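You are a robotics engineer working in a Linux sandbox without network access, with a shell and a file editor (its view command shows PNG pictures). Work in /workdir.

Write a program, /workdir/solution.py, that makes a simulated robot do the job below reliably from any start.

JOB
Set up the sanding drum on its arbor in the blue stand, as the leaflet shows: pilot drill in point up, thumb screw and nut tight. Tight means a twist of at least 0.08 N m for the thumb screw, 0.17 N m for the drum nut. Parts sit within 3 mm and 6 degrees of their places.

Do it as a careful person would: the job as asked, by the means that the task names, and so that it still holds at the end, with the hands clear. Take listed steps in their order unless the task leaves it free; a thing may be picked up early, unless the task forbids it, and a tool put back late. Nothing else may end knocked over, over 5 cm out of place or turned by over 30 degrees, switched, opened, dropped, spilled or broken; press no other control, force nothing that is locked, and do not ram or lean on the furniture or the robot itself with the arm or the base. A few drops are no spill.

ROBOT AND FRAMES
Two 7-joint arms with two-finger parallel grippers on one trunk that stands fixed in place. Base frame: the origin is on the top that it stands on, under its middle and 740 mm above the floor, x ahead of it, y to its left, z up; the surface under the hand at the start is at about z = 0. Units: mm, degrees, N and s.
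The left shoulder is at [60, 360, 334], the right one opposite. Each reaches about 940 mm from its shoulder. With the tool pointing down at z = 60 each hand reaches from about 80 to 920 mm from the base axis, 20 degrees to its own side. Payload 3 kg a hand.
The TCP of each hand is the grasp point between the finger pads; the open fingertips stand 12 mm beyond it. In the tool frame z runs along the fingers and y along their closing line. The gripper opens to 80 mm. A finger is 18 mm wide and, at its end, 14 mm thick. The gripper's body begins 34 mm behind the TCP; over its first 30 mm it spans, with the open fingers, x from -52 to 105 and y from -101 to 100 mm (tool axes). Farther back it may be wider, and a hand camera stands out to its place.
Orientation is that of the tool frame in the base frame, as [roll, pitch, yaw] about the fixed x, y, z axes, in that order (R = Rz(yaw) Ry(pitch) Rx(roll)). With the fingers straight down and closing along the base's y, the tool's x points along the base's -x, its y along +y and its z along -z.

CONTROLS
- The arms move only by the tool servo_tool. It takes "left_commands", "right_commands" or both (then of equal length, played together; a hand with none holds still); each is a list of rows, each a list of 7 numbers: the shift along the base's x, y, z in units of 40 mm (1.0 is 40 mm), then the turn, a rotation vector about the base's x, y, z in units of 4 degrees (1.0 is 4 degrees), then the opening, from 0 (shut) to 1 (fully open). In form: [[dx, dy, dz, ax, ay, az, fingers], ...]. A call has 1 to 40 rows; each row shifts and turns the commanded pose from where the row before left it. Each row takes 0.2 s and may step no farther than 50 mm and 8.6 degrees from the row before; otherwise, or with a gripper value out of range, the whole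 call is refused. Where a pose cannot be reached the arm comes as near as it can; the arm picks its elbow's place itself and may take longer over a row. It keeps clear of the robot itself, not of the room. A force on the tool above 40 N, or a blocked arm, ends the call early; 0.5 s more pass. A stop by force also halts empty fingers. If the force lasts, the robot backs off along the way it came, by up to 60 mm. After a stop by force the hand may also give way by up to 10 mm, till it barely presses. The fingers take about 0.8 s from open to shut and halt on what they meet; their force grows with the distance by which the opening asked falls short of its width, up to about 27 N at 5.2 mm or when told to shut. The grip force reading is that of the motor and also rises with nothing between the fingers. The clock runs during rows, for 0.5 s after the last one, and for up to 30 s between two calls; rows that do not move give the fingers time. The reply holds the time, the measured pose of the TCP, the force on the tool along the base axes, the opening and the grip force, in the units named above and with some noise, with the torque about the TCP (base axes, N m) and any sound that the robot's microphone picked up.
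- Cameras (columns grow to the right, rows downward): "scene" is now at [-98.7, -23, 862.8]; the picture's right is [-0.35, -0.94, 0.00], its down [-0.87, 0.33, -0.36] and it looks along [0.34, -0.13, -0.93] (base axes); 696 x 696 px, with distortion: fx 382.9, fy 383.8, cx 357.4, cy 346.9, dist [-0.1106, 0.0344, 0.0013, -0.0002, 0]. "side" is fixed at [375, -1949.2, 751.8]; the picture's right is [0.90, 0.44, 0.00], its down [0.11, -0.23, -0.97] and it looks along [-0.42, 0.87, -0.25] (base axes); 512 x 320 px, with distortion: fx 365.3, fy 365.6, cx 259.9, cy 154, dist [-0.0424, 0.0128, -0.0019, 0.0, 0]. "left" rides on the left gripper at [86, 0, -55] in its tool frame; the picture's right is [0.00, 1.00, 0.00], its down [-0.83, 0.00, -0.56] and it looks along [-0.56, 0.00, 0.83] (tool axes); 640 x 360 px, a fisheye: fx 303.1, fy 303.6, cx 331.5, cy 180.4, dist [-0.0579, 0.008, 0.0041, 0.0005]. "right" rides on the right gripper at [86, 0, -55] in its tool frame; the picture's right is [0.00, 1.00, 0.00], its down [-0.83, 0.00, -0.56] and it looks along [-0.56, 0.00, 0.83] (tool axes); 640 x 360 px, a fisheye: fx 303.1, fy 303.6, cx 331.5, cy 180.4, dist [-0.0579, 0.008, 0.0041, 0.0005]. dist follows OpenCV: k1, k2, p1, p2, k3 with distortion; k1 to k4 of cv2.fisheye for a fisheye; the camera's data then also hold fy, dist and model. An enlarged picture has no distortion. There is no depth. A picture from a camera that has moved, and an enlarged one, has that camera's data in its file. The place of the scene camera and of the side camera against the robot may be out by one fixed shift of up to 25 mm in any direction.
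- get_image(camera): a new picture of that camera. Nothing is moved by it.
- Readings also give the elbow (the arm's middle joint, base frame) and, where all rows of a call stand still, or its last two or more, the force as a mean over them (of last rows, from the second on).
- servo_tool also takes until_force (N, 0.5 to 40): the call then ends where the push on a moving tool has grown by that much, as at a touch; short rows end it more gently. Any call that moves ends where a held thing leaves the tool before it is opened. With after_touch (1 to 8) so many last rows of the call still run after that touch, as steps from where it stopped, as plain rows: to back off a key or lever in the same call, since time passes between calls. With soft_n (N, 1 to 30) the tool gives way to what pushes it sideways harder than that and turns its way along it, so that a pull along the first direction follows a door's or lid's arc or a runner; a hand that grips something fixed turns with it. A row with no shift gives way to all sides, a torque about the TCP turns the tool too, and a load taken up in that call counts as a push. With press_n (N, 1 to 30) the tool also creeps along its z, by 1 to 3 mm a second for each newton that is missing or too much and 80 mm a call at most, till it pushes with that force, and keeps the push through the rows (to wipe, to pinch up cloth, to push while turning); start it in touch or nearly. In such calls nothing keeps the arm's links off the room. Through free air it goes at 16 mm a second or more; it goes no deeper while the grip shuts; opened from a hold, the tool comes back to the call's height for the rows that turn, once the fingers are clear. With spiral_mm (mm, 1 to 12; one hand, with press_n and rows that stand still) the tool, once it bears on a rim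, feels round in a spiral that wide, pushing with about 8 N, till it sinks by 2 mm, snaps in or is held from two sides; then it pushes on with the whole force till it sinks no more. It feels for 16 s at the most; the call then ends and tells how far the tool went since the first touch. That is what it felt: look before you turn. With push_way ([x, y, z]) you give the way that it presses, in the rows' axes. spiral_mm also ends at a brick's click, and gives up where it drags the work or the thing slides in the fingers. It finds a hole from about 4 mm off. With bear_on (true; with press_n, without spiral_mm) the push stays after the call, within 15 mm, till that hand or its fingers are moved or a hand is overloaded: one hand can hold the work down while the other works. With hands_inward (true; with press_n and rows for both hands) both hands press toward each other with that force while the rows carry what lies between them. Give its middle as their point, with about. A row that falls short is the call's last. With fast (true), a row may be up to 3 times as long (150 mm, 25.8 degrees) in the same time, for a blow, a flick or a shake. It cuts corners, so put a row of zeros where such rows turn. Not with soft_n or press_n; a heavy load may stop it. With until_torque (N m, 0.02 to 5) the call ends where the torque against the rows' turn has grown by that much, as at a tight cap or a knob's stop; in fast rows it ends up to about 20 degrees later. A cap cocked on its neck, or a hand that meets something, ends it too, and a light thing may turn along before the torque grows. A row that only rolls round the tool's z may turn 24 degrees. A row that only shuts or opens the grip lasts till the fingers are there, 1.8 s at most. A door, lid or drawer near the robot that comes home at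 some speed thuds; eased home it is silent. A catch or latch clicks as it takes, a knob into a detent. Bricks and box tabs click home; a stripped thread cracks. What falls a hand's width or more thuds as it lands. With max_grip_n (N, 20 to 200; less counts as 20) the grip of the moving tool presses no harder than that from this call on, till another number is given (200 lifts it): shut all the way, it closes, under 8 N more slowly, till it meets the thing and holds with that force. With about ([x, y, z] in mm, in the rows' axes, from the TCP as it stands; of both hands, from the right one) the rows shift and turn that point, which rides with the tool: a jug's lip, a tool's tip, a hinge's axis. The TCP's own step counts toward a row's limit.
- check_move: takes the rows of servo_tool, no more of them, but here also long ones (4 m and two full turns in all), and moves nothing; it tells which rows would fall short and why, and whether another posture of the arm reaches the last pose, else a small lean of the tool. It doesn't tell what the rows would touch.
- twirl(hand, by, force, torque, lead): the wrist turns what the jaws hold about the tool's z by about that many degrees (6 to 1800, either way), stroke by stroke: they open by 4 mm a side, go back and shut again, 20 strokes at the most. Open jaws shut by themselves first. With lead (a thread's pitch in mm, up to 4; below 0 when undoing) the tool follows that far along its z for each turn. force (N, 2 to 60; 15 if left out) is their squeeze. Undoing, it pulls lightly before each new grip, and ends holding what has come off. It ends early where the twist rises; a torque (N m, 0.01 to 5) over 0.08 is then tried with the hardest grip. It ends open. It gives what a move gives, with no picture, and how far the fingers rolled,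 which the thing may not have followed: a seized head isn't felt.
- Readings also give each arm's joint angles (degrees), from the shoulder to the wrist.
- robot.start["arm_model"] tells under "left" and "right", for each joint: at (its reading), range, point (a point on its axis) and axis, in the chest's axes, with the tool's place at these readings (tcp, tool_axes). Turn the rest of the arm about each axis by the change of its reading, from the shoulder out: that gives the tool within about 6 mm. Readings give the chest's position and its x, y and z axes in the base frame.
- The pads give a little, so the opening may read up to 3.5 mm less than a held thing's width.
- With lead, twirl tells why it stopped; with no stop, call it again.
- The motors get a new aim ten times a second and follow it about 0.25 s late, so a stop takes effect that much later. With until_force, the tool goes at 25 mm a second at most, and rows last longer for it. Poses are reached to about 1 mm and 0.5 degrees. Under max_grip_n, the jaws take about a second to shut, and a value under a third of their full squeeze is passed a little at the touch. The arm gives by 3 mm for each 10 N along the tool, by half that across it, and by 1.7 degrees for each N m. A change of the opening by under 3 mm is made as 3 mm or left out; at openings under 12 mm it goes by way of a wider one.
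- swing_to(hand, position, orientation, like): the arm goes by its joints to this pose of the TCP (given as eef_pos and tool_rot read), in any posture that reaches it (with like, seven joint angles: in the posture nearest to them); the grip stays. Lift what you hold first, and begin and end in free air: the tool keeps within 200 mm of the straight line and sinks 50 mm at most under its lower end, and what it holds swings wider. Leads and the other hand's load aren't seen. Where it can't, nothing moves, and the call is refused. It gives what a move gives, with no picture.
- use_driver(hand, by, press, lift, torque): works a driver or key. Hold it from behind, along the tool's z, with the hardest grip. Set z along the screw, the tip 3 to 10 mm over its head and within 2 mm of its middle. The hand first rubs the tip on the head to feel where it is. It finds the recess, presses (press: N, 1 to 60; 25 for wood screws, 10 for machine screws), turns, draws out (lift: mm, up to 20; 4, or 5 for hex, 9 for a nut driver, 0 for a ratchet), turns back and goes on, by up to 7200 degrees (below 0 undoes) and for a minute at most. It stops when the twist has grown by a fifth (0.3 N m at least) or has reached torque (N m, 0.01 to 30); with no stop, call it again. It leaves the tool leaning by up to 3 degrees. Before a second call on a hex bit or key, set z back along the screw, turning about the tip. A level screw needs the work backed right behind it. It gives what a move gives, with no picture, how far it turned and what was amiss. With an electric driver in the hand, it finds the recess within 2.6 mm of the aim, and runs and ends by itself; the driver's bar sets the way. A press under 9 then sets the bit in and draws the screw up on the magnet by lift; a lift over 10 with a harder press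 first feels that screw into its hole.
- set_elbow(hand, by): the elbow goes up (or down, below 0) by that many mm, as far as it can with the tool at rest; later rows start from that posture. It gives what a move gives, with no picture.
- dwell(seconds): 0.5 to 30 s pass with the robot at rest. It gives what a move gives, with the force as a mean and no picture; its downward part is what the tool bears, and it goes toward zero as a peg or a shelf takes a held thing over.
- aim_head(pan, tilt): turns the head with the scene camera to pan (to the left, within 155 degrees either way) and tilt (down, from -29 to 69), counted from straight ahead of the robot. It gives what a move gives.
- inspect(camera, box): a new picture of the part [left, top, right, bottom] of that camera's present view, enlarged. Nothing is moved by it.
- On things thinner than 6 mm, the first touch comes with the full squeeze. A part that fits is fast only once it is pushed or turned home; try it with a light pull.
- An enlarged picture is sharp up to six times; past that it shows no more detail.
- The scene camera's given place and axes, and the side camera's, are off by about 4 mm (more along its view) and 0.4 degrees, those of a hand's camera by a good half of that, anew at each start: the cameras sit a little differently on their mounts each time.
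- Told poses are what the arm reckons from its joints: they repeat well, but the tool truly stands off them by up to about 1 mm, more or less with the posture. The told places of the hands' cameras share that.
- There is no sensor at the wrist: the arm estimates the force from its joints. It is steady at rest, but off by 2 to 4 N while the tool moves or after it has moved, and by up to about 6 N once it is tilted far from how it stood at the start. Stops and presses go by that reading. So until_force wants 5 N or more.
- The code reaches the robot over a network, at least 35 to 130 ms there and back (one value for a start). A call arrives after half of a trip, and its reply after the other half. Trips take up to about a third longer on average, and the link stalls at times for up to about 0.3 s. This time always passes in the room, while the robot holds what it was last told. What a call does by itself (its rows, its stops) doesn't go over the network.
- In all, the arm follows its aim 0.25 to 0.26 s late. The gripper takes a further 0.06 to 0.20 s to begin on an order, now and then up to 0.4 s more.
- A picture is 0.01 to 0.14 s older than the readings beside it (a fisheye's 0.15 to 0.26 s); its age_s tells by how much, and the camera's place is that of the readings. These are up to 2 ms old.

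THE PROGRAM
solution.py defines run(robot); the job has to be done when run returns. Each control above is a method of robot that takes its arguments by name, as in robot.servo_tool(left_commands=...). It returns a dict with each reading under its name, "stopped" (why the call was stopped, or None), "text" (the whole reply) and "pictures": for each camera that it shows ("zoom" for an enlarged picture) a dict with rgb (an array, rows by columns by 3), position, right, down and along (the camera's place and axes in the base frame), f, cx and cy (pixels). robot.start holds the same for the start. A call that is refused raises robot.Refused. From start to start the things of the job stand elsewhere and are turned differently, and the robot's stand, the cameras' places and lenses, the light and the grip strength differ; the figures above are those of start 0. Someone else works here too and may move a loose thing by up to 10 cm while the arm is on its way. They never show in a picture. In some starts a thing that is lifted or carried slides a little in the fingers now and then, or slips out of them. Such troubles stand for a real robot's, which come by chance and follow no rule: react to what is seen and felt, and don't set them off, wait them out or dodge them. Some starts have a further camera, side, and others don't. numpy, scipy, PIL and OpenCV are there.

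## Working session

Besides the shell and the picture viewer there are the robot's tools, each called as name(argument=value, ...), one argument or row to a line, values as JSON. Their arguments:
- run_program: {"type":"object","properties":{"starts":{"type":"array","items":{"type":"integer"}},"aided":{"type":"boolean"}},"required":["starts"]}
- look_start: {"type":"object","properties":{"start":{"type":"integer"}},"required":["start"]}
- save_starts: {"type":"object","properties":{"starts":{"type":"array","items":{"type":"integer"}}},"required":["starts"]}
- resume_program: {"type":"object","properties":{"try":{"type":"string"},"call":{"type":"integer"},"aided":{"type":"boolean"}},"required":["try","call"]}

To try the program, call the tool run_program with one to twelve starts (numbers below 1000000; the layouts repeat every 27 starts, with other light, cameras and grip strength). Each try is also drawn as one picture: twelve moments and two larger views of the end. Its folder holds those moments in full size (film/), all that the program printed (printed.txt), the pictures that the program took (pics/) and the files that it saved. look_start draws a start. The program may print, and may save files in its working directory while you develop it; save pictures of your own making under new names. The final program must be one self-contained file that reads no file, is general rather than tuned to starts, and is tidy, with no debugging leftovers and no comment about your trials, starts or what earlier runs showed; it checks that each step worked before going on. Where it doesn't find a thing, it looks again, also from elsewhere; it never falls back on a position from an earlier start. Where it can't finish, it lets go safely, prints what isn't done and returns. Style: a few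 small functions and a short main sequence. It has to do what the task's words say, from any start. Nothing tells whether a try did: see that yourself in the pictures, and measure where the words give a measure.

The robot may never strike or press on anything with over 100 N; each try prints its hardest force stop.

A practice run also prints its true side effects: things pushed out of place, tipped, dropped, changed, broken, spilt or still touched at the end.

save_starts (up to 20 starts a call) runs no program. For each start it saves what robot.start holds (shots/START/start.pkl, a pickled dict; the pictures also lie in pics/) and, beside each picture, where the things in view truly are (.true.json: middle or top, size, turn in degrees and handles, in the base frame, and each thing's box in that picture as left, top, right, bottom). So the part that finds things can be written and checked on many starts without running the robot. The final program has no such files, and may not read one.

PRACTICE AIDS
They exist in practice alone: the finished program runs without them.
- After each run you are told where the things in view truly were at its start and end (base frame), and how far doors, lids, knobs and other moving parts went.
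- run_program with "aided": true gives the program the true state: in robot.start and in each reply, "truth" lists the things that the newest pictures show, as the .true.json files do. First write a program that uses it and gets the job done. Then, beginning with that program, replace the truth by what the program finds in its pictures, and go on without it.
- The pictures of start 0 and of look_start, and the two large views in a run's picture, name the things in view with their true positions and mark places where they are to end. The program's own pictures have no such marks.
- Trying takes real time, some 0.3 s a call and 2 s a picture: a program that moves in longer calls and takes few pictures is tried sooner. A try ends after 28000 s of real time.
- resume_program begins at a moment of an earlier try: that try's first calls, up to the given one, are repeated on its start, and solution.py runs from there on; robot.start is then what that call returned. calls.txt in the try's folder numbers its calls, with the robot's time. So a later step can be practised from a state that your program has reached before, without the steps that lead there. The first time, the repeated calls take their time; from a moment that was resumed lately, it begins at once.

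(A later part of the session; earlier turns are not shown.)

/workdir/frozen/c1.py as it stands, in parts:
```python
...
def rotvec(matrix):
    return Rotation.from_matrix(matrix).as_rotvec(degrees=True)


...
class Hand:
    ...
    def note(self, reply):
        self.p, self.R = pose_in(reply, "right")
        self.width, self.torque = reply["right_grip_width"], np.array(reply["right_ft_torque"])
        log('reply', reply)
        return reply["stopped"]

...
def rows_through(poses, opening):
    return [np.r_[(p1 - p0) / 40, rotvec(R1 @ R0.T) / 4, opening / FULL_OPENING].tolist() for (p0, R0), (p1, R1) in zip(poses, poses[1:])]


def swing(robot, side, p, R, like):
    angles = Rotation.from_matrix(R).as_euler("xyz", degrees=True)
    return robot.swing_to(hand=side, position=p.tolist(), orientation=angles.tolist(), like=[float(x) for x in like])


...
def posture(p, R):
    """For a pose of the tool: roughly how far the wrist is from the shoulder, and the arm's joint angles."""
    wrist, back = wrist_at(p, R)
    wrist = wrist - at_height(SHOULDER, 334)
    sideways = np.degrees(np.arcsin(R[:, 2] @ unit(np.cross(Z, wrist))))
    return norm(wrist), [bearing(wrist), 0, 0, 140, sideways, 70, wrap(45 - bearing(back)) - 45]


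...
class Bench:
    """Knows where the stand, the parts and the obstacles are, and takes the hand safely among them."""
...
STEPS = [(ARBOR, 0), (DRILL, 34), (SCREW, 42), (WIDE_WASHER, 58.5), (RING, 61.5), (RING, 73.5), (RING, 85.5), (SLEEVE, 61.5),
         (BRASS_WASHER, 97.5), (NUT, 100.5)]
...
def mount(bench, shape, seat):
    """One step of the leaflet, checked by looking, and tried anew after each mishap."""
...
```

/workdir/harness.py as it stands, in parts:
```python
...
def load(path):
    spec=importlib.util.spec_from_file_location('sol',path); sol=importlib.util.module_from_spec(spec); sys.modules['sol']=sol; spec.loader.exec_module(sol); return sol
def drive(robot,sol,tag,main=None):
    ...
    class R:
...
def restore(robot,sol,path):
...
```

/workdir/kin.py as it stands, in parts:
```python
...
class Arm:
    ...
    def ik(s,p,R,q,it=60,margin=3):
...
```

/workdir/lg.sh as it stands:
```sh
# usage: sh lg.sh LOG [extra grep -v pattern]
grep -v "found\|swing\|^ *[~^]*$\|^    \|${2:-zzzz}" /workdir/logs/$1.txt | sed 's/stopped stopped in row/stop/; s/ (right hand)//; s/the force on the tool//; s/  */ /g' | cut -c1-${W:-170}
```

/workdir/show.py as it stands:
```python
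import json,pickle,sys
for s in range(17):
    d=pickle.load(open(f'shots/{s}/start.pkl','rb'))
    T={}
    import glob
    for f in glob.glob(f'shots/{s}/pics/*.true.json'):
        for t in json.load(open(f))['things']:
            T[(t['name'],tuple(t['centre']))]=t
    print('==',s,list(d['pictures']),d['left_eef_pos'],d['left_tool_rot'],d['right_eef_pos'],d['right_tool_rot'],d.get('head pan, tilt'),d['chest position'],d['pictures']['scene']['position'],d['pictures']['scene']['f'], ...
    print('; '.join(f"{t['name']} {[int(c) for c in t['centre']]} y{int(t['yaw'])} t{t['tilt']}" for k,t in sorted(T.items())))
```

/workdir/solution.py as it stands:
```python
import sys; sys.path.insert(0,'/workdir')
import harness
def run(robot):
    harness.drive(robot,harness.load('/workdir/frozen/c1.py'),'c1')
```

View /workdir/v/a.png

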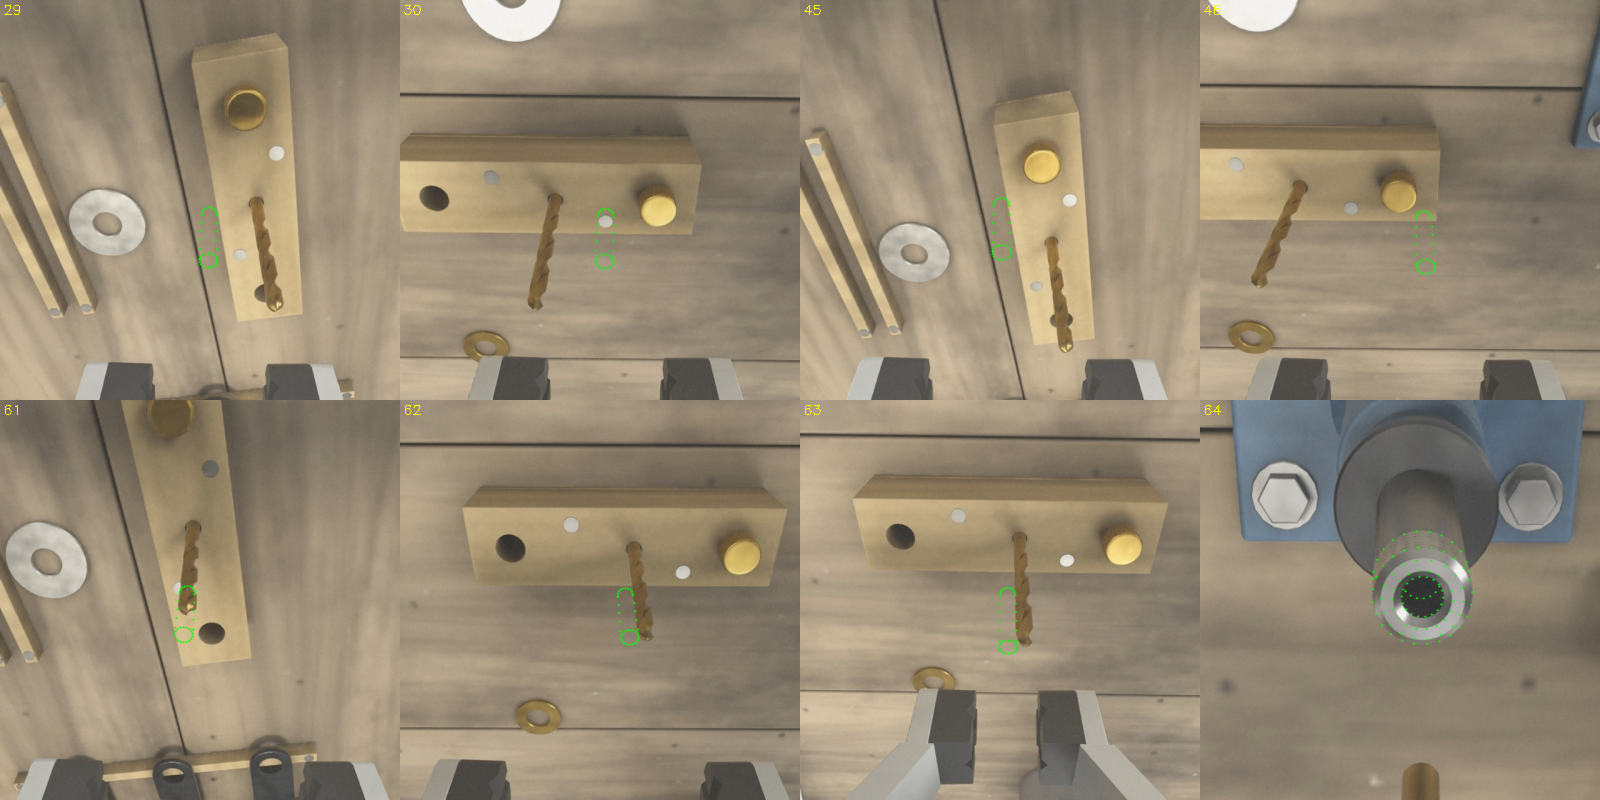

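```bash
cd /workdir && W=140 sh lg.sh c1_11 'stroke\|place risks' | head -42; echo; W=140 sh lg.sh c1_1 'stroke\|place risks\|in hand\|gripped\|last look' | head -50; head -c 600 runs/036_start1/calls.txt; grep -i "refus" runs/036_start1/calls.txt | head -3 | cut -c1-400
```

```text
46s c39 v17 stands [0.50 0.64 0.50 0.37 0.54 0.63] -89.88
46s c39 v17 stand <stand [ 305. -384.8 0. ] t0.0 m0.00> [ 2.13 1.44 1.2 0.21 0.12 -0.03]
46s c39 v17 STEP clear_the_stand
46s c39 v17 plan wide washer 7.72 20.00
46s c39 v17 plan brass washer 7.77 20.00
46s c39 v17 plan sanding sleeve 6.57 20.00
46s c39 v17 plan drum nut 9.50 30.00
46s c39 v17 plan rubber ring 7.22 20.00
46s c39 v17 plan rubber ring 7.61 30.00
46s c39 v17 STEP mount sanding arbor 0
85s c45 v19 examined <arbor [ 168.4 -106.8 -0.3] t0.2 m0.61 err[-0.4 0.1 -0.3] T(t0 y148)>
90s c47 v20 hole 0.08 -12.00 256 <arbor [ 168.6 -107.5 0. ] t0.0 m0.31 err[-0.4 -0.5 -0. ] T(t0 y148)>
96s c49 v21 hole 0.08 -12.00 152 <arbor [ 168.8 -106.4 0. ] t0.0 m0.31 err[-0.2 0.6 -0. ] T(t0 y148)>
98s c51 v22 hole 0.08 -12.00 110 <arbor [ 168.9 -106.6 0. ] t0.0 m0.37 err[-0.1 0.4 -0. ] T(t0 y148)>
103s c53 v23 hole 0.08 -12.00 110 <arbor [ 167.9 -107.8 0. ] t0.0 m0.33 err[-1.1 -0.8 -0. ] T(t0 y148)>
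113s c57 v24 hole 0.08 10.00 54 <arbor [ 169. -106.9 0. ] t0.0 m0.57 err[-0. 0.1 -0. ] T(t0 y148)>
113s c57 v24 plan sanding arbor 15.73 30.00
117s c59 v25 last look <arbor [ 168.7 -106.8 0. ] t0.0 m0.61 err[-0.3 0.2 -0. ] T(t0 y148)> 1.03 [-0.04 0.16 0. ]
125s c64 v25 short -0.99 F [ 0.5 1. -2.6] M [ 0. 0.22 -0.05]
126s c65 v25 gripped 15.30 [-50.47 0. 90.83]
126s c66 v26 in hand <arbor [ 169.1 -106.6 -0. ] t0.3 m0.45 err[-0.9 0.1 -0. ] T(t0 y148)> [-0.35 0.2 -0.2 ] [-0.29 -0.19 0. ] far 0.45 bias
128s c67 v26 stop 4: the held thing left the tool; the commanded [ 169.8 -105.6 144.4] F [ 0.6 0.3 -2. ] M [-0.13 0.26 -0.04]
128s c67 v26 PRINT Trying again: stopped in row 4: the held thing left the tool; the commanded pose is now the measured one
142s c75 v28 confirm <arbor [ 305.1 -386.7 50.1] t1.2 m0.07 err[ 136.9 -279.9 50. ] T(t0 y139)> [ 1.89 0.05 -4.95]
186s c97 v42 examined <arbor [ 167.4 -106.6 0.3] t0.2 m0.55 err[-1.4 -0.5 0.3] T(t0 y139)>
191s c99 v43 hole 0.07 -12.00 256 <arbor [ 167.5 -106.6 0. ] t0.0 m0.31 err[-1.5 -0.6 0. ] T(t0 y139)>
200s c103 v44 hole 0.07 -12.00 152 <arbor [ 168. -105.8 0. ] t0.0 m0.33 err[-1. 0.2 0. ] T(t0 y139)>
202s c105 v45 hole 0.07 -12.00 106 <arbor [ 169.6 -107.7 0. ] t0.0 m0.00 err[ 7.6 -85.7 38. ] T(t91 y-30)>
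207s c107 v46 hole 0.07 -12.00 106 <arbor [ 166.2 -104.3 0. ] t0.0 m0.03 err[ 4.2 -82.3 38. ] T(t91 y-30)>
217s c111 v47 hole 0.07 -12.00 50 <arbor [ 165.4 -108.3 0. ] t0.0 m0.04 err[ 3.4 -86.3 38. ] T(t91 y-30)>
217s c111 v47 plan sanding arbor 15.81 30.00
222s c113 v48 last look <arbor [ 168.7 -108.8 0. ] t0.0 m0.01 err[ 6.7 -86.8 38. ] T(t91 y-30)> 0.02 [ 1.07 -2.38 0. ]
222s c113 v48 PRINT Trying again: the sanding arbor has moved
236s c121 v50 confirm <arbor [ 306.5 -385.8 49.8] t0.3 m0.07 err[ 144.3 -363.6 87.8] T(t91 y-30)> [ 0.94 1.52 -5.16]
279s c143 v64 examined <washer [ 407.5 -465.8 12.2] t0.8 m0.71 err[-0.5 0.2 -0.3] T(t0 y40)>
279s c143 v64 plan brass washer 0.03 0.00
282s c145 v65 last look <washer [ 407.4 -465.7 12.2] t0.8 m0.67 err[-0.6 0.3 -0.3] T(t0 y40)> 0.94 [-0.09 0.07 0. ]
289s c150 v65 short -0.20 F [ 1.2 1. -0.6] M [-0.04 0.33 0.15]
291s c151 v65 gripped 32.50 [-0.75 0. 12.29]
291s c152 v66 in hand <washer [ 406.6 -466.3 12.2] t0.4 m0.63 err[-0.4 -0.3 -0.3] T(t0 y40)> [ 0.66 -0.43 0. ] [-0.18 -0.55 -0. ] far 0.63 b
300s c157 v67 in hand <washer [516.3 -80.8 45.4] t0.6 m0.53 err[-0.7 0.2 -0.1] T(t1 y40)> [-0.12 0.23 -0.17] [-0.18 0.38 -0. ] far 0.53 bias
307s c162 v67 stop 9: changed by as much as [516.4 -78.8 12.4] F [0.9 0.3 2.5] M [ 0. -0.02 0.05]

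46s c39 v17 stands [0.70 0.76 0.58 0.55 0.76 0.81] -90.74
46s c39 v17 stand <stand [304.6 -84.9 0. ] t0.0 m0.00> [-4.87 -2.99 -0.29 -0.04 -0.05 0.07]
46s c39 v17 STEP clear_the_stand
46s c39 v17 plan brass washer 8.00 10.00
46s c39 v17 plan sanding sleeve 0.08 0.00
46s c39 v17 plan drum nut 14.47 30.00
46s c39 v17 plan drum nut 8.04 10.00
81s c43 v19 examined <nut [ 396.6 -110.5 -0.2] t0.7 m0.72 err[ 0.5 0.5 -0.7] T(t0 y156)>
81s c43 v19 plan drum nut 1.22 0.00
84s c45 v20 PRINT Trying again: the drum nut has moved
106s c65 v32 STEP mount sanding arbor 0
140s c69 v34 examined <arbor [443.8 91. 0.5] t0.1 m0.69 err[-0.2 -0.1 0.5] T(t0 y80)>
146s c71 v35 hole 0.08 -170.00 256 <arbor [444.2 91.5 0. ] t0.0 m0.49 err[0.2 0.5 0. ] T(t0 y80)>
151s c73 v36 hole 0.13 74.00 152 <arbor [443.4 90.4 0. ] t0.0 m0.50 err[-0.6 -0.6 0. ] T(t0 y80)>
161s c77 v37 hole 0.13 74.00 72 <arbor [444.7 90.5 0. ] t0.0 m0.51 err[ 0.7 -0.5 0. ] T(t0 y80)>
163s c79 v38 hole 0.13 74.00 72 <arbor [444.3 91.2 0. ] t0.0 m0.44 err[0.3 0.2 0. ] T(t0 y80)>
167s c81 v39 hole 0.13 74.00 34 <arbor [443.6 91.2 0. ] t0.0 m0.59 err[-0.4 0.2 0. ] T(t0 y80)>
167s c81 v39 plan sanding arbor 0.23 0.00
180s c88 v40 short -0.01 F [ 0.1 -1.2 0.4] M [-0.02 0.01 0.05]
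192s c96 v43 holder <stand [304.9 -84.9 0. ] t0.0 m0.72> [ 0.26 -0.01 0. ]
200s c101 v43 stop 4: changed by as much as [305.4 -84.7 184.5] F [ 0.8 -1. -1.6] M [ 0.08 -0.06 0.07]
200s c101 v43 slid 29.59 F [ 0.8 -1. -1.6] M [ 0.08 -0.06 0.07]
201s c102 v43 twisted 5 29.49
203s c103 v43 twisted -5 29.49
205s c104 v43 twisted 10 29.39
207s c105 v43 twisted -10 29.29
209s c106 v43 twisted 15 29.29
211s c107 v43 twisted -15 29.19
214s c108 v43 twisted 20 29.09
216s c109 v43 twisted -20 28.89
218s c110 v43 twisted 25 28.79
224s c112 v43 twisted -25 1.39
232s c118 v45 confirm <arbor [304.7 -84.9 55.1] t0.0 m0.70 err[-0.3 0.1 0.1] T(t0 y-147)> [0.05 0.12 0.09]
234s c120 v46 hole 0.31 -144.80 256 <arbor [304.7 -84.9 55.1] t0.0 m0.52 err[-0.3 0.1 0.1] T(t0 y-147)>
234s c120 v46 plan sanding arbor 0.04 0.00
245s c127 v47 short 0.12 F [ 0.4 -0.5 0.8] M [0. 0.04 0.13]
255s c135 v50 holder <stand [304.7 -84.7 0. ] t0.0 m0.61> [0.12 0.11 0. ]
264s c140 v50 slid 2.00 F [ 0.1 -2.6 2.9] M [0.27 0.09 0.02]
272s c146 v52 confirm <arbor [304.7 -84.7 55. ] t0.1 m0.68 err[-0.3 0.2 0. ] T(t0 y-87)> [-0.1 0.13 0.02]
277s c148 v53 hole 0.45 -86.80 256 <arbor [304.8 -84.9 55. ] t0.1 m0.51 err[-0.3 0. 0. ] T(t0 y-87)>
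277s c148 v53 STEP mount pilot drill 34
279s c149 v53 stop 3: passed its limit at 40 [291.8 -94.7 170.1] F [ 1.3 -6. 0. ] M [ 0.08 -0.06 -0.09]
279s c149 v53 PRINT Trying again: stopped in row 3: passed its limit at 40 N (the readings are from after the stop); the commanded pose is n
289s c155 v55 confirm <drill [308.5 -85.5 89. ] t1.0 m0.06 err[ 52.5 -195.6 85. ] T(t0 y90)> [ 3.74 -0.79 0.02]
330s c177 v69 examined <drill [254.6 110.9 4.5] t0.6 m0.39 err[-0.2 0.4 0.4] T(t0 y90)>
330s c177 v69 plan pilot drill 0.00 0.00
341s c184 v70 short 0.45 F [ 0.9 -0.4 1.1] M [ 0.05 -0.03 0.07]
350s c190 v71 holder <spindle [304.4 -84.6 55. ] t0.0 m0.60 err[-0.6 0.4 0. ] T(t0 y-90)> [-0.32 0.15 -0. ]
361s c195 v71 stop 25: changed by as much as [304.3 -84.1 180.6] F [-0.1 -0.2 0.2] M [-0.04 0.02 0.13]
361s c195 v71 slid 1.63 F [-0.1 -0.2 0.2] M [-0.04 0.02 0.13]
1 2.7 s servo_tool
2 6.0 s swing_to
3 7.1 s dwell
4 7.2 s get_image
5 9.0 s servo_tool
6 12.4 s servo_tool
7 12.5 s inspect
8 12.6 s inspect
9 14.6 s servo_tool
10 14.7 s inspect
11 14.8 s inspect
12 16.8 s servo_tool
13 16.9 s inspect
14 17.0 s inspect
15 18.9 s servo_tool
16 18.9 s inspect
17 19.0 s inspect
18 20.9 s servo_tool
19 20.9 s inspect
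20 21.1 s inspect
21 23.1 s servo_tool
22 23.2 s inspect
23 23.3 s inspect
24 28.3 s servo_tool
25 28.4 s inspect
26 29.8 s servo_tool
27 29.9 s inspect
28 33.5 s servo_tool
29 33.6 s inspect
30 35.0 s servo_tool
31 35.1 s inspect
32 36.5 s servo_too
```

```bash
cd /workdir && python3 show.py 2>/dev/null | cut -c1-330 | head -40; cat diag.py | head -30; ls runs/036_start0/film
```

```text
== 0 ['scene', 'right', 'left', 'side'] [626.8, 5.9, 298.9] [-179.9, 0.1, 180.0] [489.7, -484.8, 363.4] [180.0, 0.0, 179.8] [-20.5, 68.8] [0.1, -0.2, 333.8] [-98.7 -23.  862.8] 382.9 (696, 696, 3) 303.1 (360, 640, 3)
brass washer [159, 123, 2] y-140 t0; drum nut [411, -397, 6] y86 t0; leaflet [595, -138, 133] y-94 t0; pilot drill [305, 60, 59] y90 t0; rubber ring [267, -367, 6] y-67 t0; rubber ring [296, -218, 6] y103 t0; rubber ring [440, -320, 6] y-71 t0; sanding arbor [303, -89, 55] y-177 t0; sanding sleeve [197, -221, 18] y-137 t0; spur 
== 1 ['scene', 'right', 'left', 'side'] [550.4, 185.6, 348.3] [-180.0, 0.0, 179.9] [525.2, -284.7, 369.1] [-180.0, 0.1, 179.9] None [0.0, 0.0, 334.1] [  188.2 -1130.5  1408.4] 401.1 (696, 696, 3) 303.1 (360, 640, 3)
brass washer [322, 44, 2] y156 t0; drum nut [396, -111, 6] y156 t0; inner plate [305, 340, 14] y-90 t0; leaflet [586, -78, 133] y-91 t0; pilot drill [255, 110, 59] y90 t0; rubber ring [181, -17, 6] y174 t0; rubber ring [186, -200, 6] y-121 t0; rubber ring [435, -35, 6] y171 t0; sanding arbor [444, 91, 55] y80 t0; sanding sleeve 
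== 2 ['scene', 'right', 'left', 'side'] [555.4, 70.9, 321.5] [180.0, 0.0, -180.0] [446.2, -265.3, 321.5] [-180.0, 0.0, -179.9] None [-0.0, -0.1, 334.1] [  -10.5 -1756.2  1447.9] 439.9 (696, 696, 3) 303.1 (360, 640, 3)
brass washer [449, -197, 2] y118 t0; drum nut [433, -291, 6] y-2 t0; inner plate [355, 290, 14] y-90 t0; leaflet [616, -42, 133] y-89 t0; pilot drill [305, 60, 59] y90 t0; rubber ring [156, -154, 6] y82 t0; rubber ring [292, -241, 6] y-49 t0; rubber ring [440, -94, 6] y6 t0; sanding arbor [275, -83, 55] y160 t0; sanding sleeve [
== 3 ['scene', 'right', 'left', 'side'] [527.7, -42.4, 351.3] [-179.9, 0.0, -180.0] [437.2, -464.0, 361.1] [-180.0, 0.1, -179.9] None [0.1, -0.1, 334.1] [ -207.7 -1654.9  1387.6] 342.7 (696, 696, 3) 303.1 (360, 640, 3)
brass washer [398, -41, 2] y73 t0; drum nut [295, -546, 6] y2 t0; inner plate [280, 90, 14] y-90 t0; inner plate [355, 90, 14] y-90 t0; leaflet [624, -456, 133] y-95 t0; lock collar [465, 217, 6] y90 t0; pilot drill [305, -140, 59] y90 t0; rubber ring [95, -528, 6] y-144 t0; rubber ring [214, -298, 6] y-104 t0; rubber ring [422,
== 4 ['scene', 'right', 'left', 'side'] [645.5, 177.1, 350.0] [180.0, 0.0, 180.0] [572.0, -388.0, 361.0] [180.0, 0.1, 180.0] [-11.5, 60.5] [-0.1, -0.0, 334.1] [-82.6 -15.7 873.1] 310.5 (696, 696, 3) 303.1 (360, 640, 3)
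brass washer [301, -41, 13] y-76 t11; drum nut [385, -79, 6] y100 t0; leaflet [531, -102, 133] y-89 t0; pilot drill [255, 110, 59] y90 t0; rubber ring [115, -177, 6] y72 t0; rubber ring [226, -194, 6] y-153 t0; rubber ring [370, -307, 6] y147 t0; sanding arbor [158, 140, 55] y63 t0; sanding sleeve [376, -212, 18] y-102 t0; thumb
== 5 ['scene', 'right', 'left', 'side'] [541.6, 143.5, 313.5] [180.0, 0.0, -180.0] [427.6, -361.4, 290.6] [-179.9, 0.0, 180.0] None [0.1, 0.2, 334.2] [ 551.2  -31.5 1527.8] 347.2 (696, 696, 3) 303.1 (360, 640, 3)
brass washer [398, -241, 2] y-85 t0; drum nut [344, -267, 6] y-74 t0; inner plate [280, 290, 14] y-90 t0; inner plate [355, 290, 14] y-90 t0; leaflet [639, -135, 133] y-90 t0; lock collar [465, 417, 6] y90 t0; pilot drill [305, 60, 59] y90 t0; rubber ring [333, -344, 6] y-149 t0; rubber ring [401, -378, 6] y25 t0; rubber ring [4
== 6 ['scene', 'right', 'left', 'side'] [553.6, -83.2, 322.9] [180.0, 0.0, 180.0] [335.7, -462.1, 294.8] [180.0, 0.0, 180.0] None [-0.1, -0.1, 334.0] [ -736.3 -2117.5  1404.2] 406.8 (696, 696, 3) 303.1 (360, 640, 3)
brass washer [462, -257, 2] y-25 t0; drum nut [426, -511, 6] y-46 t0; inner plate [280, 90, 14] y-90 t0; inner plate [355, 90, 14] y-90 t0; leaflet [626, -338, 133] y-92 t0; lock collar [465, 217, 6] y90 t0; pilot drill [305, -140, 59] y90 t0; rubber ring [80, -507, 6] y99 t0; rubber ring [249, -467, 6] y114 t0; rubber ring [385
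== 7 ['scene', 'right', 'left', 'side'] [485.1, -21.1, 310.4] [-179.8, 0.1, -179.9] [415.7, -493.4, 308.0] [-180.0, 0.0, -180.0] None [-0.0, 0.1, 334.0] [  407.7 -1424.5   609.5] 380.0 (696, 696, 3) 303.1 (360, 640, 3)
brass washer [137, 65, 2] y157 t0; drum nut [318, -361, 6] y174 t0; leaflet [540, -178, 133] y-90 t0; pilot drill [205, 10, 59] y90 t0; rubber ring [197, -346, 6] y131 t0; rubber ring [269, -359, 6] y-89 t0; rubber ring [287, -266, 6] y-37 t0; sanding arbor [331, -81, 55] y160 t0; sanding sleeve [389, -437, 18] y27 t0; spur plat
== 8 ['scene', 'right', 'left', 'side'] [517.4, 213.9, 339.3] [-180.0, 0.0, -179.9] [610.4, -279.5, 366.5] [-180.0, 0.0, 180.0] None [0.0, -0.1, 334.1] [  -42.  -1792.7  1449.2] 408.1 (696, 696, 3) 303.1 (360, 640, 3)
brass washer [408, -261, 10] y-75 t31; drum nut [464, -88, 6] y15 t0; inner plate [280, 340, 14] y-90 t0; inner plate [355, 340, 14] y-90 t0; leaflet [640, -106, 133] y-92 t0; lock collar [465, 467, 6] y90 t0; pilot drill [305, 110, 59] y90 t0; rubber ring [183, -83, 6] y-107 t0; rubber ring [333, -197, 6] y-164 t0; rubber ring 
== 9 ['scene', 'right', 'left', 'side'] [542.0, 139.2, 308.1] [180.0, 0.0, 180.0] [506.2, -389.7, 380.8] [180.0, 0.0, -179.9] None [0.0, 0.0, 334.2] [ 445.9 1034.4 1020.3] 433.3 (696, 696, 3) 303.1 (360, 640, 3)
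brass washer [367, 239, 2] y158 t0; drum nut [213, -103, 6] y-61 t0; inner plate [305, 340, 14] y-90 t0; leaflet [570, -139, 133] y-92 t0; pilot drill [255, 110, 59] y90 t0; rubber ring [224, -38, 6] y-124 t0; rubber ring [253, -170, 6] y77 t0; rubber ring [388, -292, 6] y-116 t0; sanding arbor [410, -42, 55] y-28 t0; sanding sl
== 10 ['scene', 'right', 'left', 'side'] [583.7, 201.8, 325.7] [-180.0, 0.0, -180.0] [471.9, -283.9, 330.9] [-180.0, -0.1, 180.0] [-9.8, 64.7] [-0.2, 0.1, 333.8] [-88.7 -12.2 867.6] 365.6 (696, 696, 3) 303.1 (360, 640, 3)
brass washer [329, 0, 2] y115 t0; drum nut [157, -90, 6] y21 t0; leaflet [539, 575, 133] y-90 t0; leaflet [542, -16, 133] y-91 t0; pilot drill [205, 110, 59] y90 t0; rubber ring [67, -89, 6] y33 t0; rubber ring [347, -88, 6] y-13 t0; rubber ring [348, -206, 6] y-48 t0; sanding arbor [118, 80, 55] y-55 t0; sanding sleeve [63, -17
== 11 ['scene', 'right', 'left', 'side'] [554.7, -74.5, 290.5] [-180.0, 0.0, 180.0] [440.6, -507.2, 329.6] [-180.0, 0.0, -179.9] None [-0.1, 0.0, 334.0] [  233.5 -1328.1  1469.5] 426.4 (696, 696, 3) 303.1 (360, 640, 3)
brass washer [408, -466, 14] y40 t0; drum nut [305, -489, 6] y-69 t0; inner plate [305, 40, 14] y-90 t0; leaflet [582, -421, 133] y-88 t0; leaflet [589, 275, 133] y-90 t0; lock collar [415, 167, 6] y90 t0; lock collar [415, 225, 6] y90 t0; pilot drill [255, -190, 59] y90 t0; rubber ring [227, -535, 6] y-143 t0; rubber ring [344,
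== 12 ['scene', 'right', 'left', 'side'] [611.7, 145.2, 309.6] [180.0, 0.0, 180.0] [497.2, -249.5, 303.7] [179.9, 0.0, 179.6] [-11.2, 66.0] [-0.2, -0.1, 334.0] [-91.2 -13.5 866. ] 329.4 (696, 696, 3) 303.1 (360, 640, 3)
brass washer [373, -276, 2] y92 t0; drum nut [442, -50, 6] y-51 t0; leaflet [589, -85, 133] y-90 t0; pilot drill [255, 110, 59] y90 t0; rubber ring [242, -298, 6] y78 t0; rubber ring [324, 16, 6] y-154 t0; rubber ring [423, -186, 6] y-43 t0; sanding arbor [166, -10, 55] y50 t0; sanding sleeve [198, -84, 18] y11 t0; spur plate [3
== 13 ['scene', 'right', 'left', 'side'] [484.8, -12.8, 328.7] [180.0, 0.0, -180.0] [399.1, -537.4, 358.0] [-180.0, 0.0, -179.9] None [0.0, -0.1, 334.1] [ -590.8 -2071.8  1522.5] 408.5 (696, 696, 3) 303.1 (360, 640, 3)
brass washer [459, -411, 2] y93 t0; drum nut [465, -355, 6] y76 t0; inner plate [280, 90, 14] y-90 t0; inner plate [355, 90, 14] y-90 t0; leaflet [607, -434, 133] y-87 t0; lock collar [465, 217, 6] y90 t0; lock collar [465, 275, 6] y90 t0; pilot drill [305, -140, 59] y90 t0; rubber ring [168, -626, 6] y126 t0; rubber ring [249, 
== 14 ['scene', 'right', 'left', 'side'] [541.3, 143.5, 289.0] [-180.0, 0.0, -180.0] [518.0, -289.1, 283.8] [-180.0, 0.0, -180.0] None [-0.0, 0.1, 334.1] [  373.9 -1176.5  1170.3] 417.6 (696, 696, 3) 303.1 (360, 640, 3)
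brass washer [340, -147, 6] y81 t16; drum nut [178, -220, 6] y134 t0; inner plate [305, 340, 14] y-90 t0; leaflet [549, -148, 133] y-80 t0; lock collar [415, 467, 6] y90 t0; pilot drill [255, 110, 59] y90 t0; rubber ring [172, -294, 6] y-23 t0; rubber ring [250, -232, 6] y26 t0; rubber ring [308, -303, 6] y-135 t0; sanding arbor
== 15 ['scene', 'right', 'left', 'side'] [628.3, 28.2, 309.5] [-180.0, 0.0, 180.0] [386.3, -411.3, 381.4] [-180.0, 0.0, -180.0] None [0.0, -0.1, 333.8] [ -554.8 -1470.2  1504.5] 344.1 (696, 696, 3) 303.1 (360, 640, 3)
brass washer [397, -277, 2] y-59 t0; drum nut [313, -57, 6] y110 t0; leaflet [643, -164, 133] y-88 t0; pilot drill [305, 60, 59] y90 t0; rubber ring [283, -331, 6] y-159 t0; rubber ring [427, -400, 6] y105 t0; rubber ring [503, 58, 6] y172 t0; sanding arbor [440, -114, 55] y4 t0; sanding sleeve [264, -252, 18] y-153 t0; spur pla
== 16 ['scene', 'right', 'left', 'side'] [634.1, 236.6, 294.2] [180.0, 0.0, -180.0] [498.6, -216.4, 326.8] [179.9, 0.2, 179.8] None [0.1, 0.0, 333.9] [ -289.8 -1435.3  1409.2] 348.9 (696, 696, 3) 303.1 (360, 640, 3)
brass washer [501, 31, 2] y-144 t0; drum nut [247, -92, 6] y-143 t0; inner plate [355, 340, 14] y-90 t0; leaflet [639, -85, 133] y-90 t0; leaflet [639, 575, 133] y-90 t0; lock collar [465, 467, 6] y90 t0; lock collar [465, 525, 6] y90 t0; pilot drill [305, 110, 59] y90 t0; rubber ring [226, 21, 6] y54 t0; rubber ring [373, 44, 6
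from plan import *
def diag(s,sh,xy,mount):
    b=bench_for(s); S=b.stand; t=min(b.all(sh),key=lambda o:norm((o.p-S.p)[:2]-xy)); b.loose=[t]
    if mount: A=Thing(ARBOR,S.at(55)); b.mounted=[A,Thing(DRILL_END,A.at(37.5))]
    P=b.obstacles([t]); rows=[]; o=opening_for(sh)
    for lean in (0,10,-10,20,30,40,45,50):
        for yaw in YAWS:
            h=held_at(sh,yaw,lean); p,R=tool_for(h,t); g=gaps(P,p,R,o)+[8,8,0,0,0]; r=np.r_[g,headroom(p,R,o)+3,arm_gap(P,p,R)]
            st,j=posture(p,R); rows.append((min(r.min()-8.5,st-235,(145-abs(j[6]+45))),lean,yaw,r.round(),round(st),round(j[6]),pick_risk(b,t,h,P,[t])))
    print(s,sh.name,t.p,'n ok',sum(r[-1]<99 for r in rows))
    for r in sorted(rows,key=lambda r:-r[0])[:2]: print('   ',*r[1:])
for a in [(6,RING,(-275,-172),0),(7,RING,(-58,-161),0),(10,RING,(-188,-4),0),(13,RING,(-106,69),0),(14,RING,(-133,-209),0),(4,NUT,(80,6),0),(13,NUT,(110,-20),0)]: diag(*a)
00_0s.png
01_41s.png
02_103s.png
03_134s.png
04_204s.png
05_317s.png
06_470s.png
07_650s.png
08_890s.png
09_1041s.png
10_1220s.png
11_1362s.png
```

View /workdir/runs/036_start0/film.png

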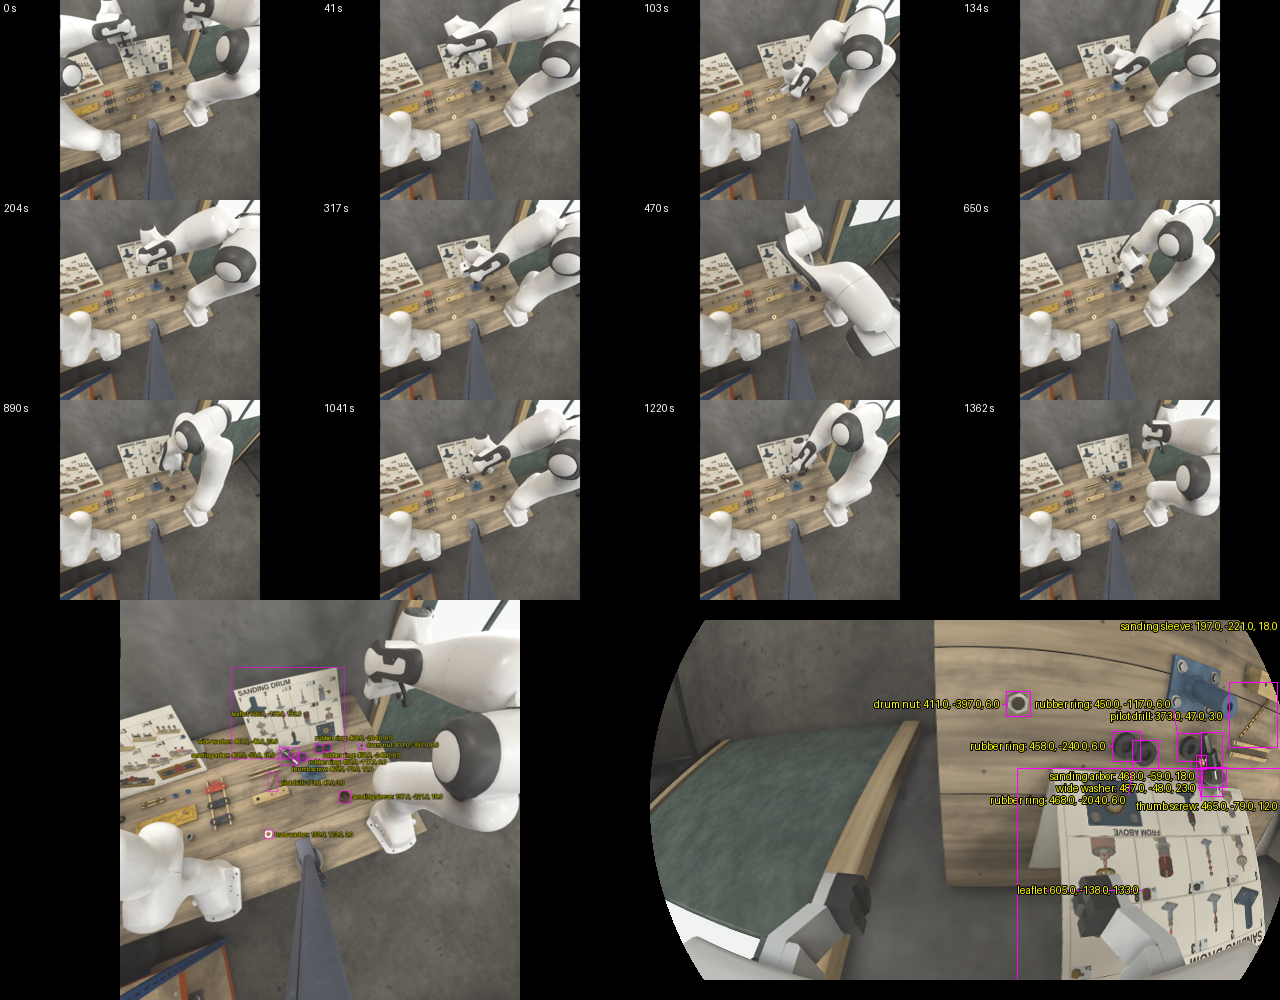

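```bash
cd /workdir && ls logs | grep "c1_[01]_c" | tr '\n' ' '; grep -n "REFUSED\|STEP" logs/c1_1.txt | head -8 | cut -c1-200
cat > dev_sw.py <<'EOF'
import sys; sys.path.insert(0,'/workdir')
import harness, numpy as np
from kin import Arm
def run(robot):
    sol=harness.load('/workdir/frozen/c1.py'); import pickle
    which=0 if robot.start['t']>600 else 1
    def main(r):
        bench=harness.restore(r,sol,'/workdir/logs/'+STATE[which]+'.state'); hand=bench.hand
        arm=Arm(pickle.load(open(f'/workdir/shots/{which}/start.pkl','rb')),'right')
        def cross(self,p,R):
            like=sol.posture(p,R)[1]
            try: hand.note(sol.swing(r,'right',p,R,like)); return
            except r.Refused as e: print('REF',e)
            q=np.array(r.dwell(seconds=0.5)['right_joint angles']); print('now',q,hand.p,'to',p,R[:,2],R[:,0],'like',np.array(like),'turn',sol.rotvec(R@hand.R.T))
            s,ok=arm.ik(p,R,np.array([like,q],float)); print(s,ok)
            ang=sol.Rotation.from_matrix(R).as_euler('xyz',degrees=True).tolist()
            c=r.check_move(right_commands=sol.rows_through([(hand.p,hand.R),(p,R)],hand.opening)); print(c['text'][:500])
            for kw in (dict(like=s[0].tolist()),dict(like=s[1].tolist()),{}):
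                try: x=r.swing_to(hand='right',position=p.tolist(),orientation=ang,**kw); print('OK',kw,x['right_joint angles']); break
                except r.Refused as e: print('REF2',str(e)[:60])
            raise KeyboardInterrupt
        sol.Bench.cross=cross
        sol.mount(bench,*sol.STEPS[3-which])
    harness.drive(robot,sol,'sw',main)
EOF
```

```text
c1_0_c248.state c1_0_c343.state c1_0_c39.state c1_0_c437.state c1_0_c75.state c1_1_c148.state c1_1_c201.state c1_1_c39.state c1_1_c65.state 12:46s c39 v17 STEP clear_the_stand
30:106s c65 v32 STEP mount sanding arbor 0
70:277s c148 v53 STEP mount pilot drill 34
93:368s c201 v73 STEP mount thumb screw 42
101:393s c218 v77 REFUSED [254.2  61.2 308. ] [ 304.   -141.85  308.11] [4.13 0 0 140 84.81 70 30.02]
102:394s c220 v77 REFUSED [279.2 -40.6 337.9] [ 304.   -141.85  308.11] [4.13 0 0 140 84.81 70 30.02]
103:396s c222 v77 REFUSED [291.7 -91.2 338.4] [ 304.   -141.85  308.11] [4.13 0 0 140 84.81 70 30.02]
104:397s c224 v77 REFUSED [ 298.3 -116.1  338.3] [ 304.   -141.85  308.11] [4.13 0 0 140 84.81 70 30.02]
```

```bash
cd /workdir && sed -i "s/^def run(robot):/STATE=['c1_0_c343','c1_1_c201']\ndef run(robot):/" dev_sw.py && cp dev_sw.py solution.py
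```

```text
(no output)
```

resume_program(
  try="036_start1",
  call=201,
)

```text
start 1: the program ran to its end; ended at 395 s after 22 calls; force stops 1, the hardest at 40 N; side effects: sa screw is still touched; picture: runs/037_start1/film.png
truly, at the start (base frame, mm): sanding arbor middle [444.0, 91.0, 55.0], turned 80.0 degrees; pilot drill middle [255.0, 110.0, 59.0], turned 90.0 degrees; wide washer middle [380.0, 202.0, 9.0], turned 95.0 degrees; rubber ring middle [181.0, -17.0, 6.0], turned 174.0 degrees; rubber ring middle [186.0, -200.0, 6.0], turned -121.0 degrees; rubber ring middle [435.0, -35.0, 6.0], turned 171.0 degrees; sanding sleeve middle [423.0, -224.0, 18.0], turned 160.0 degrees; brass washer middle [322.0, 44.0, 2.0], turned 156.0 degrees; thumb screw middle [255.0, 60.0, 34.0], turned 90.0 degrees; drum nut middle [396.0, -111.0, 6.0], turned 156.0 degrees; leaflet middle [586.0, -78.0, 133.0], turned -91.0 degrees; spur plate middle [392.0, 340.0, 14.0], turned -90.0 degrees; inner plate middle [305.0, 340.0, 14.0], turned -90.0 degrees
truly, at the end (base frame, mm): sanding arbor middle [305.0, -85.0, 110.0], turned -90.0 degrees; pilot drill middle [305.0, -85.0, 144.0], turned 90.0 degrees; wide washer middle [380.0, 202.0, 9.0], turned 95.0 degrees; rubber ring middle [181.0, -17.0, 6.0], turned 174.0 degrees; rubber ring middle [186.0, -200.0, 6.0], turned -121.0 degrees; rubber ring middle [435.0, -35.0, 6.0], turned 171.0 degrees; sanding sleeve middle [423.0, -224.0, 18.0], turned 160.0 degrees; brass washer middle [322.0, 44.0, 2.0], turned 156.0 degrees; thumb screw middle [254.0, 60.0, 292.0], turned 90.0 degrees; drum nut middle [360.0, -161.0, 6.0], turned 167.0 degrees; pin link middle [215.0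, 810.0, 29.0], turned -90.0 degrees; inner plate middle [230.0, 340.0, 14.0], turned -90.0 degrees; inner plate middle [305.0, 340.0, 14.0], turned -90.0 degrees; leaflet middle [586.0, -78.0, 133.0], turned -91.0 degrees; spur plate middle [392.0, 340.0, 14.0], turned -90.0 degrees
REF it found no way there; nothing moved
now [  34.8  -14.8   29.4  136.7    8.7   56.7 -161.4] [253.4  59.6 307.2] to [ 304.21 -140.77  307.03] [ 0.02  1.   -0.02] [-0.17  0.03  0.99] like [  4.67   0.     0.   140.    84.01  70.    29.98] turn [ 79.41 -46.82  46.1 ]
[[   9.38  -24.8    -5.81  171.     90.06   85.79   23.92]
 [  97.61  -67.07 -111.14  159.78 -127.9   -30.   -166.97]] [False  True]
right hand would fall short: row 1 (row 1: the arm would meet the robot's body; short by 97.0 mm and 48.0 degrees; another posture of the arm reaches the last pose)
REF2 it found no way there; nothing moved
REF2 it found no way there; nothing moved
REF2 it found no way there; nothing moved
 1, 0]) * goal.R[2, 2], R)
    ~~~~~~~~^^^^^^^^^^^^^^^^^^^^^^^^^^^^^^^^^^^^^^^^^^^^^^^^^^^^^^
  File "/workdir/frozen/c1.py", line 587, in go
    self.cross(self.overhead(p), R)
    ~~~~~~~~~~^^^^^^^^^^^^^^^^^^^^^
  File "solution.py", line 22, in cross
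    raise KeyboardInterrupt
KeyboardInterrupt

/workdir/logs/sw_x339
```

resume_program(
  try="036_start0",
  call=343,
)

```text
start 0: the program ran to its end; ended at 766 s after 19 calls; force stops 0; side effects: sa plate is still touched; picture: runs/038_start0/film.png
truly, at the start (base frame, mm): sanding arbor middle [303.0, -89.0, 55.0], turned -177.0 degrees; pilot drill middle [305.0, 60.0, 59.0], turned 90.0 degrees; wide washer middle [394.0, 79.0, 2.0], turned 88.0 degrees; rubber ring middle [296.0, -218.0, 6.0], turned 103.0 degrees; rubber ring middle [267.0, -367.0, 6.0], turned -67.0 degrees; rubber ring middle [440.0, -320.0, 6.0], turned -71.0 degrees; sanding sleeve middle [197.0, -221.0, 18.0], turned -137.0 degrees; brass washer middle [159.0, 123.0, 2.0], turned -140.0 degrees; thumb screw middle [305.0, 10.0, 34.0], turned 90.0 degrees; drum nut middle [411.0, -397.0, 6.0], turned 86.0 degrees; leaflet middle [595.0, -138.0, 133.0], turned -94.0 degrees; spur plate middle [442.0, 290.0, 14.0], turned -90.0 degrees
truly, at the end (base frame, mm): sanding arbor middle [355.0, -135.0, 110.0], turned -96.0 degrees; pilot drill middle [376.0, 64.0, 3.0], turned 44.0 degrees; wide washer middle [376.0, -145.0, 284.0], turned -142.0 degrees; rubber ring middle [296.0, -218.0, 6.0], turned 103.0 degrees; rubber ring middle [267.0, -367.0, 6.0], turned -67.0 degrees; rubber ring middle [440.0, -320.0, 6.0], turned -71.0 degrees; sanding sleeve middle [197.0, -221.0, 18.0], turned -137.0 degrees; brass washer middle [159.0, 123.0, 2.0], turned -140.0 degrees; thumb screw middle [354.0, -150.0, 97.0], turned -6.0 degrees; drum nut middle [411.0, -397.0, 6.0], turned 86.0 degrees; leaflet middle [595.0, -138.0, 133.0], turned -94.0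 degrees; pin link middle [265.0, 760.0, 29.0], turned -90.0 degrees
REF it found no way there; nothing moved
now [ -45.    15.1  100.5  126.7  -17.7   57.1 -134.3] [375.4  53.2 295.1] to [ 377.05 -146.16  295.  ] [-0.  0. -1.] [-0.87  0.5   0.  ] like [ 33.93   0.     0.   140.     0.15  70.    63.87] turn [ -0.06  -0.24 130.  ]
[[  33.95  -26.6     0.03  151.37    0.2    55.31   63.86]
 [ -38.06   96.    122.78  141.21  -65.76  123.44 -206.  ]] [ True False]
right hand would fall short: row 1 (row 1: joint 2, 7 at its end (1 is at the shoulder); short by 41.0 mm and 26.0 degrees; another posture of the arm reaches the last pose)
OK {'like': [33.95095107815181, -26.59599003272655, 0.025775891230853467, 151.37141641801867, 0.2035951204777603, 55.31186751603015, 63.857195255228476]} [32.3, -26.5, 1.7, 151.3, 1.0, 55.3, 62.8]
 1, 0]) * goal.R[2, 2], R)
    ~~~~~~~~^^^^^^^^^^^^^^^^^^^^^^^^^^^^^^^^^^^^^^^^^^^^^^^^^^^^^^
  File "/workdir/frozen/c1.py", line 587, in go
    self.cross(self.overhead(p), R)
    ~~~~~~~~~~^^^^^^^^^^^^^^^^^^^^^
  File "solution.py", line 22, in cross
    raise KeyboardInterrupt
KeyboardInterrupt

/workdir/logs/sw_x353
```

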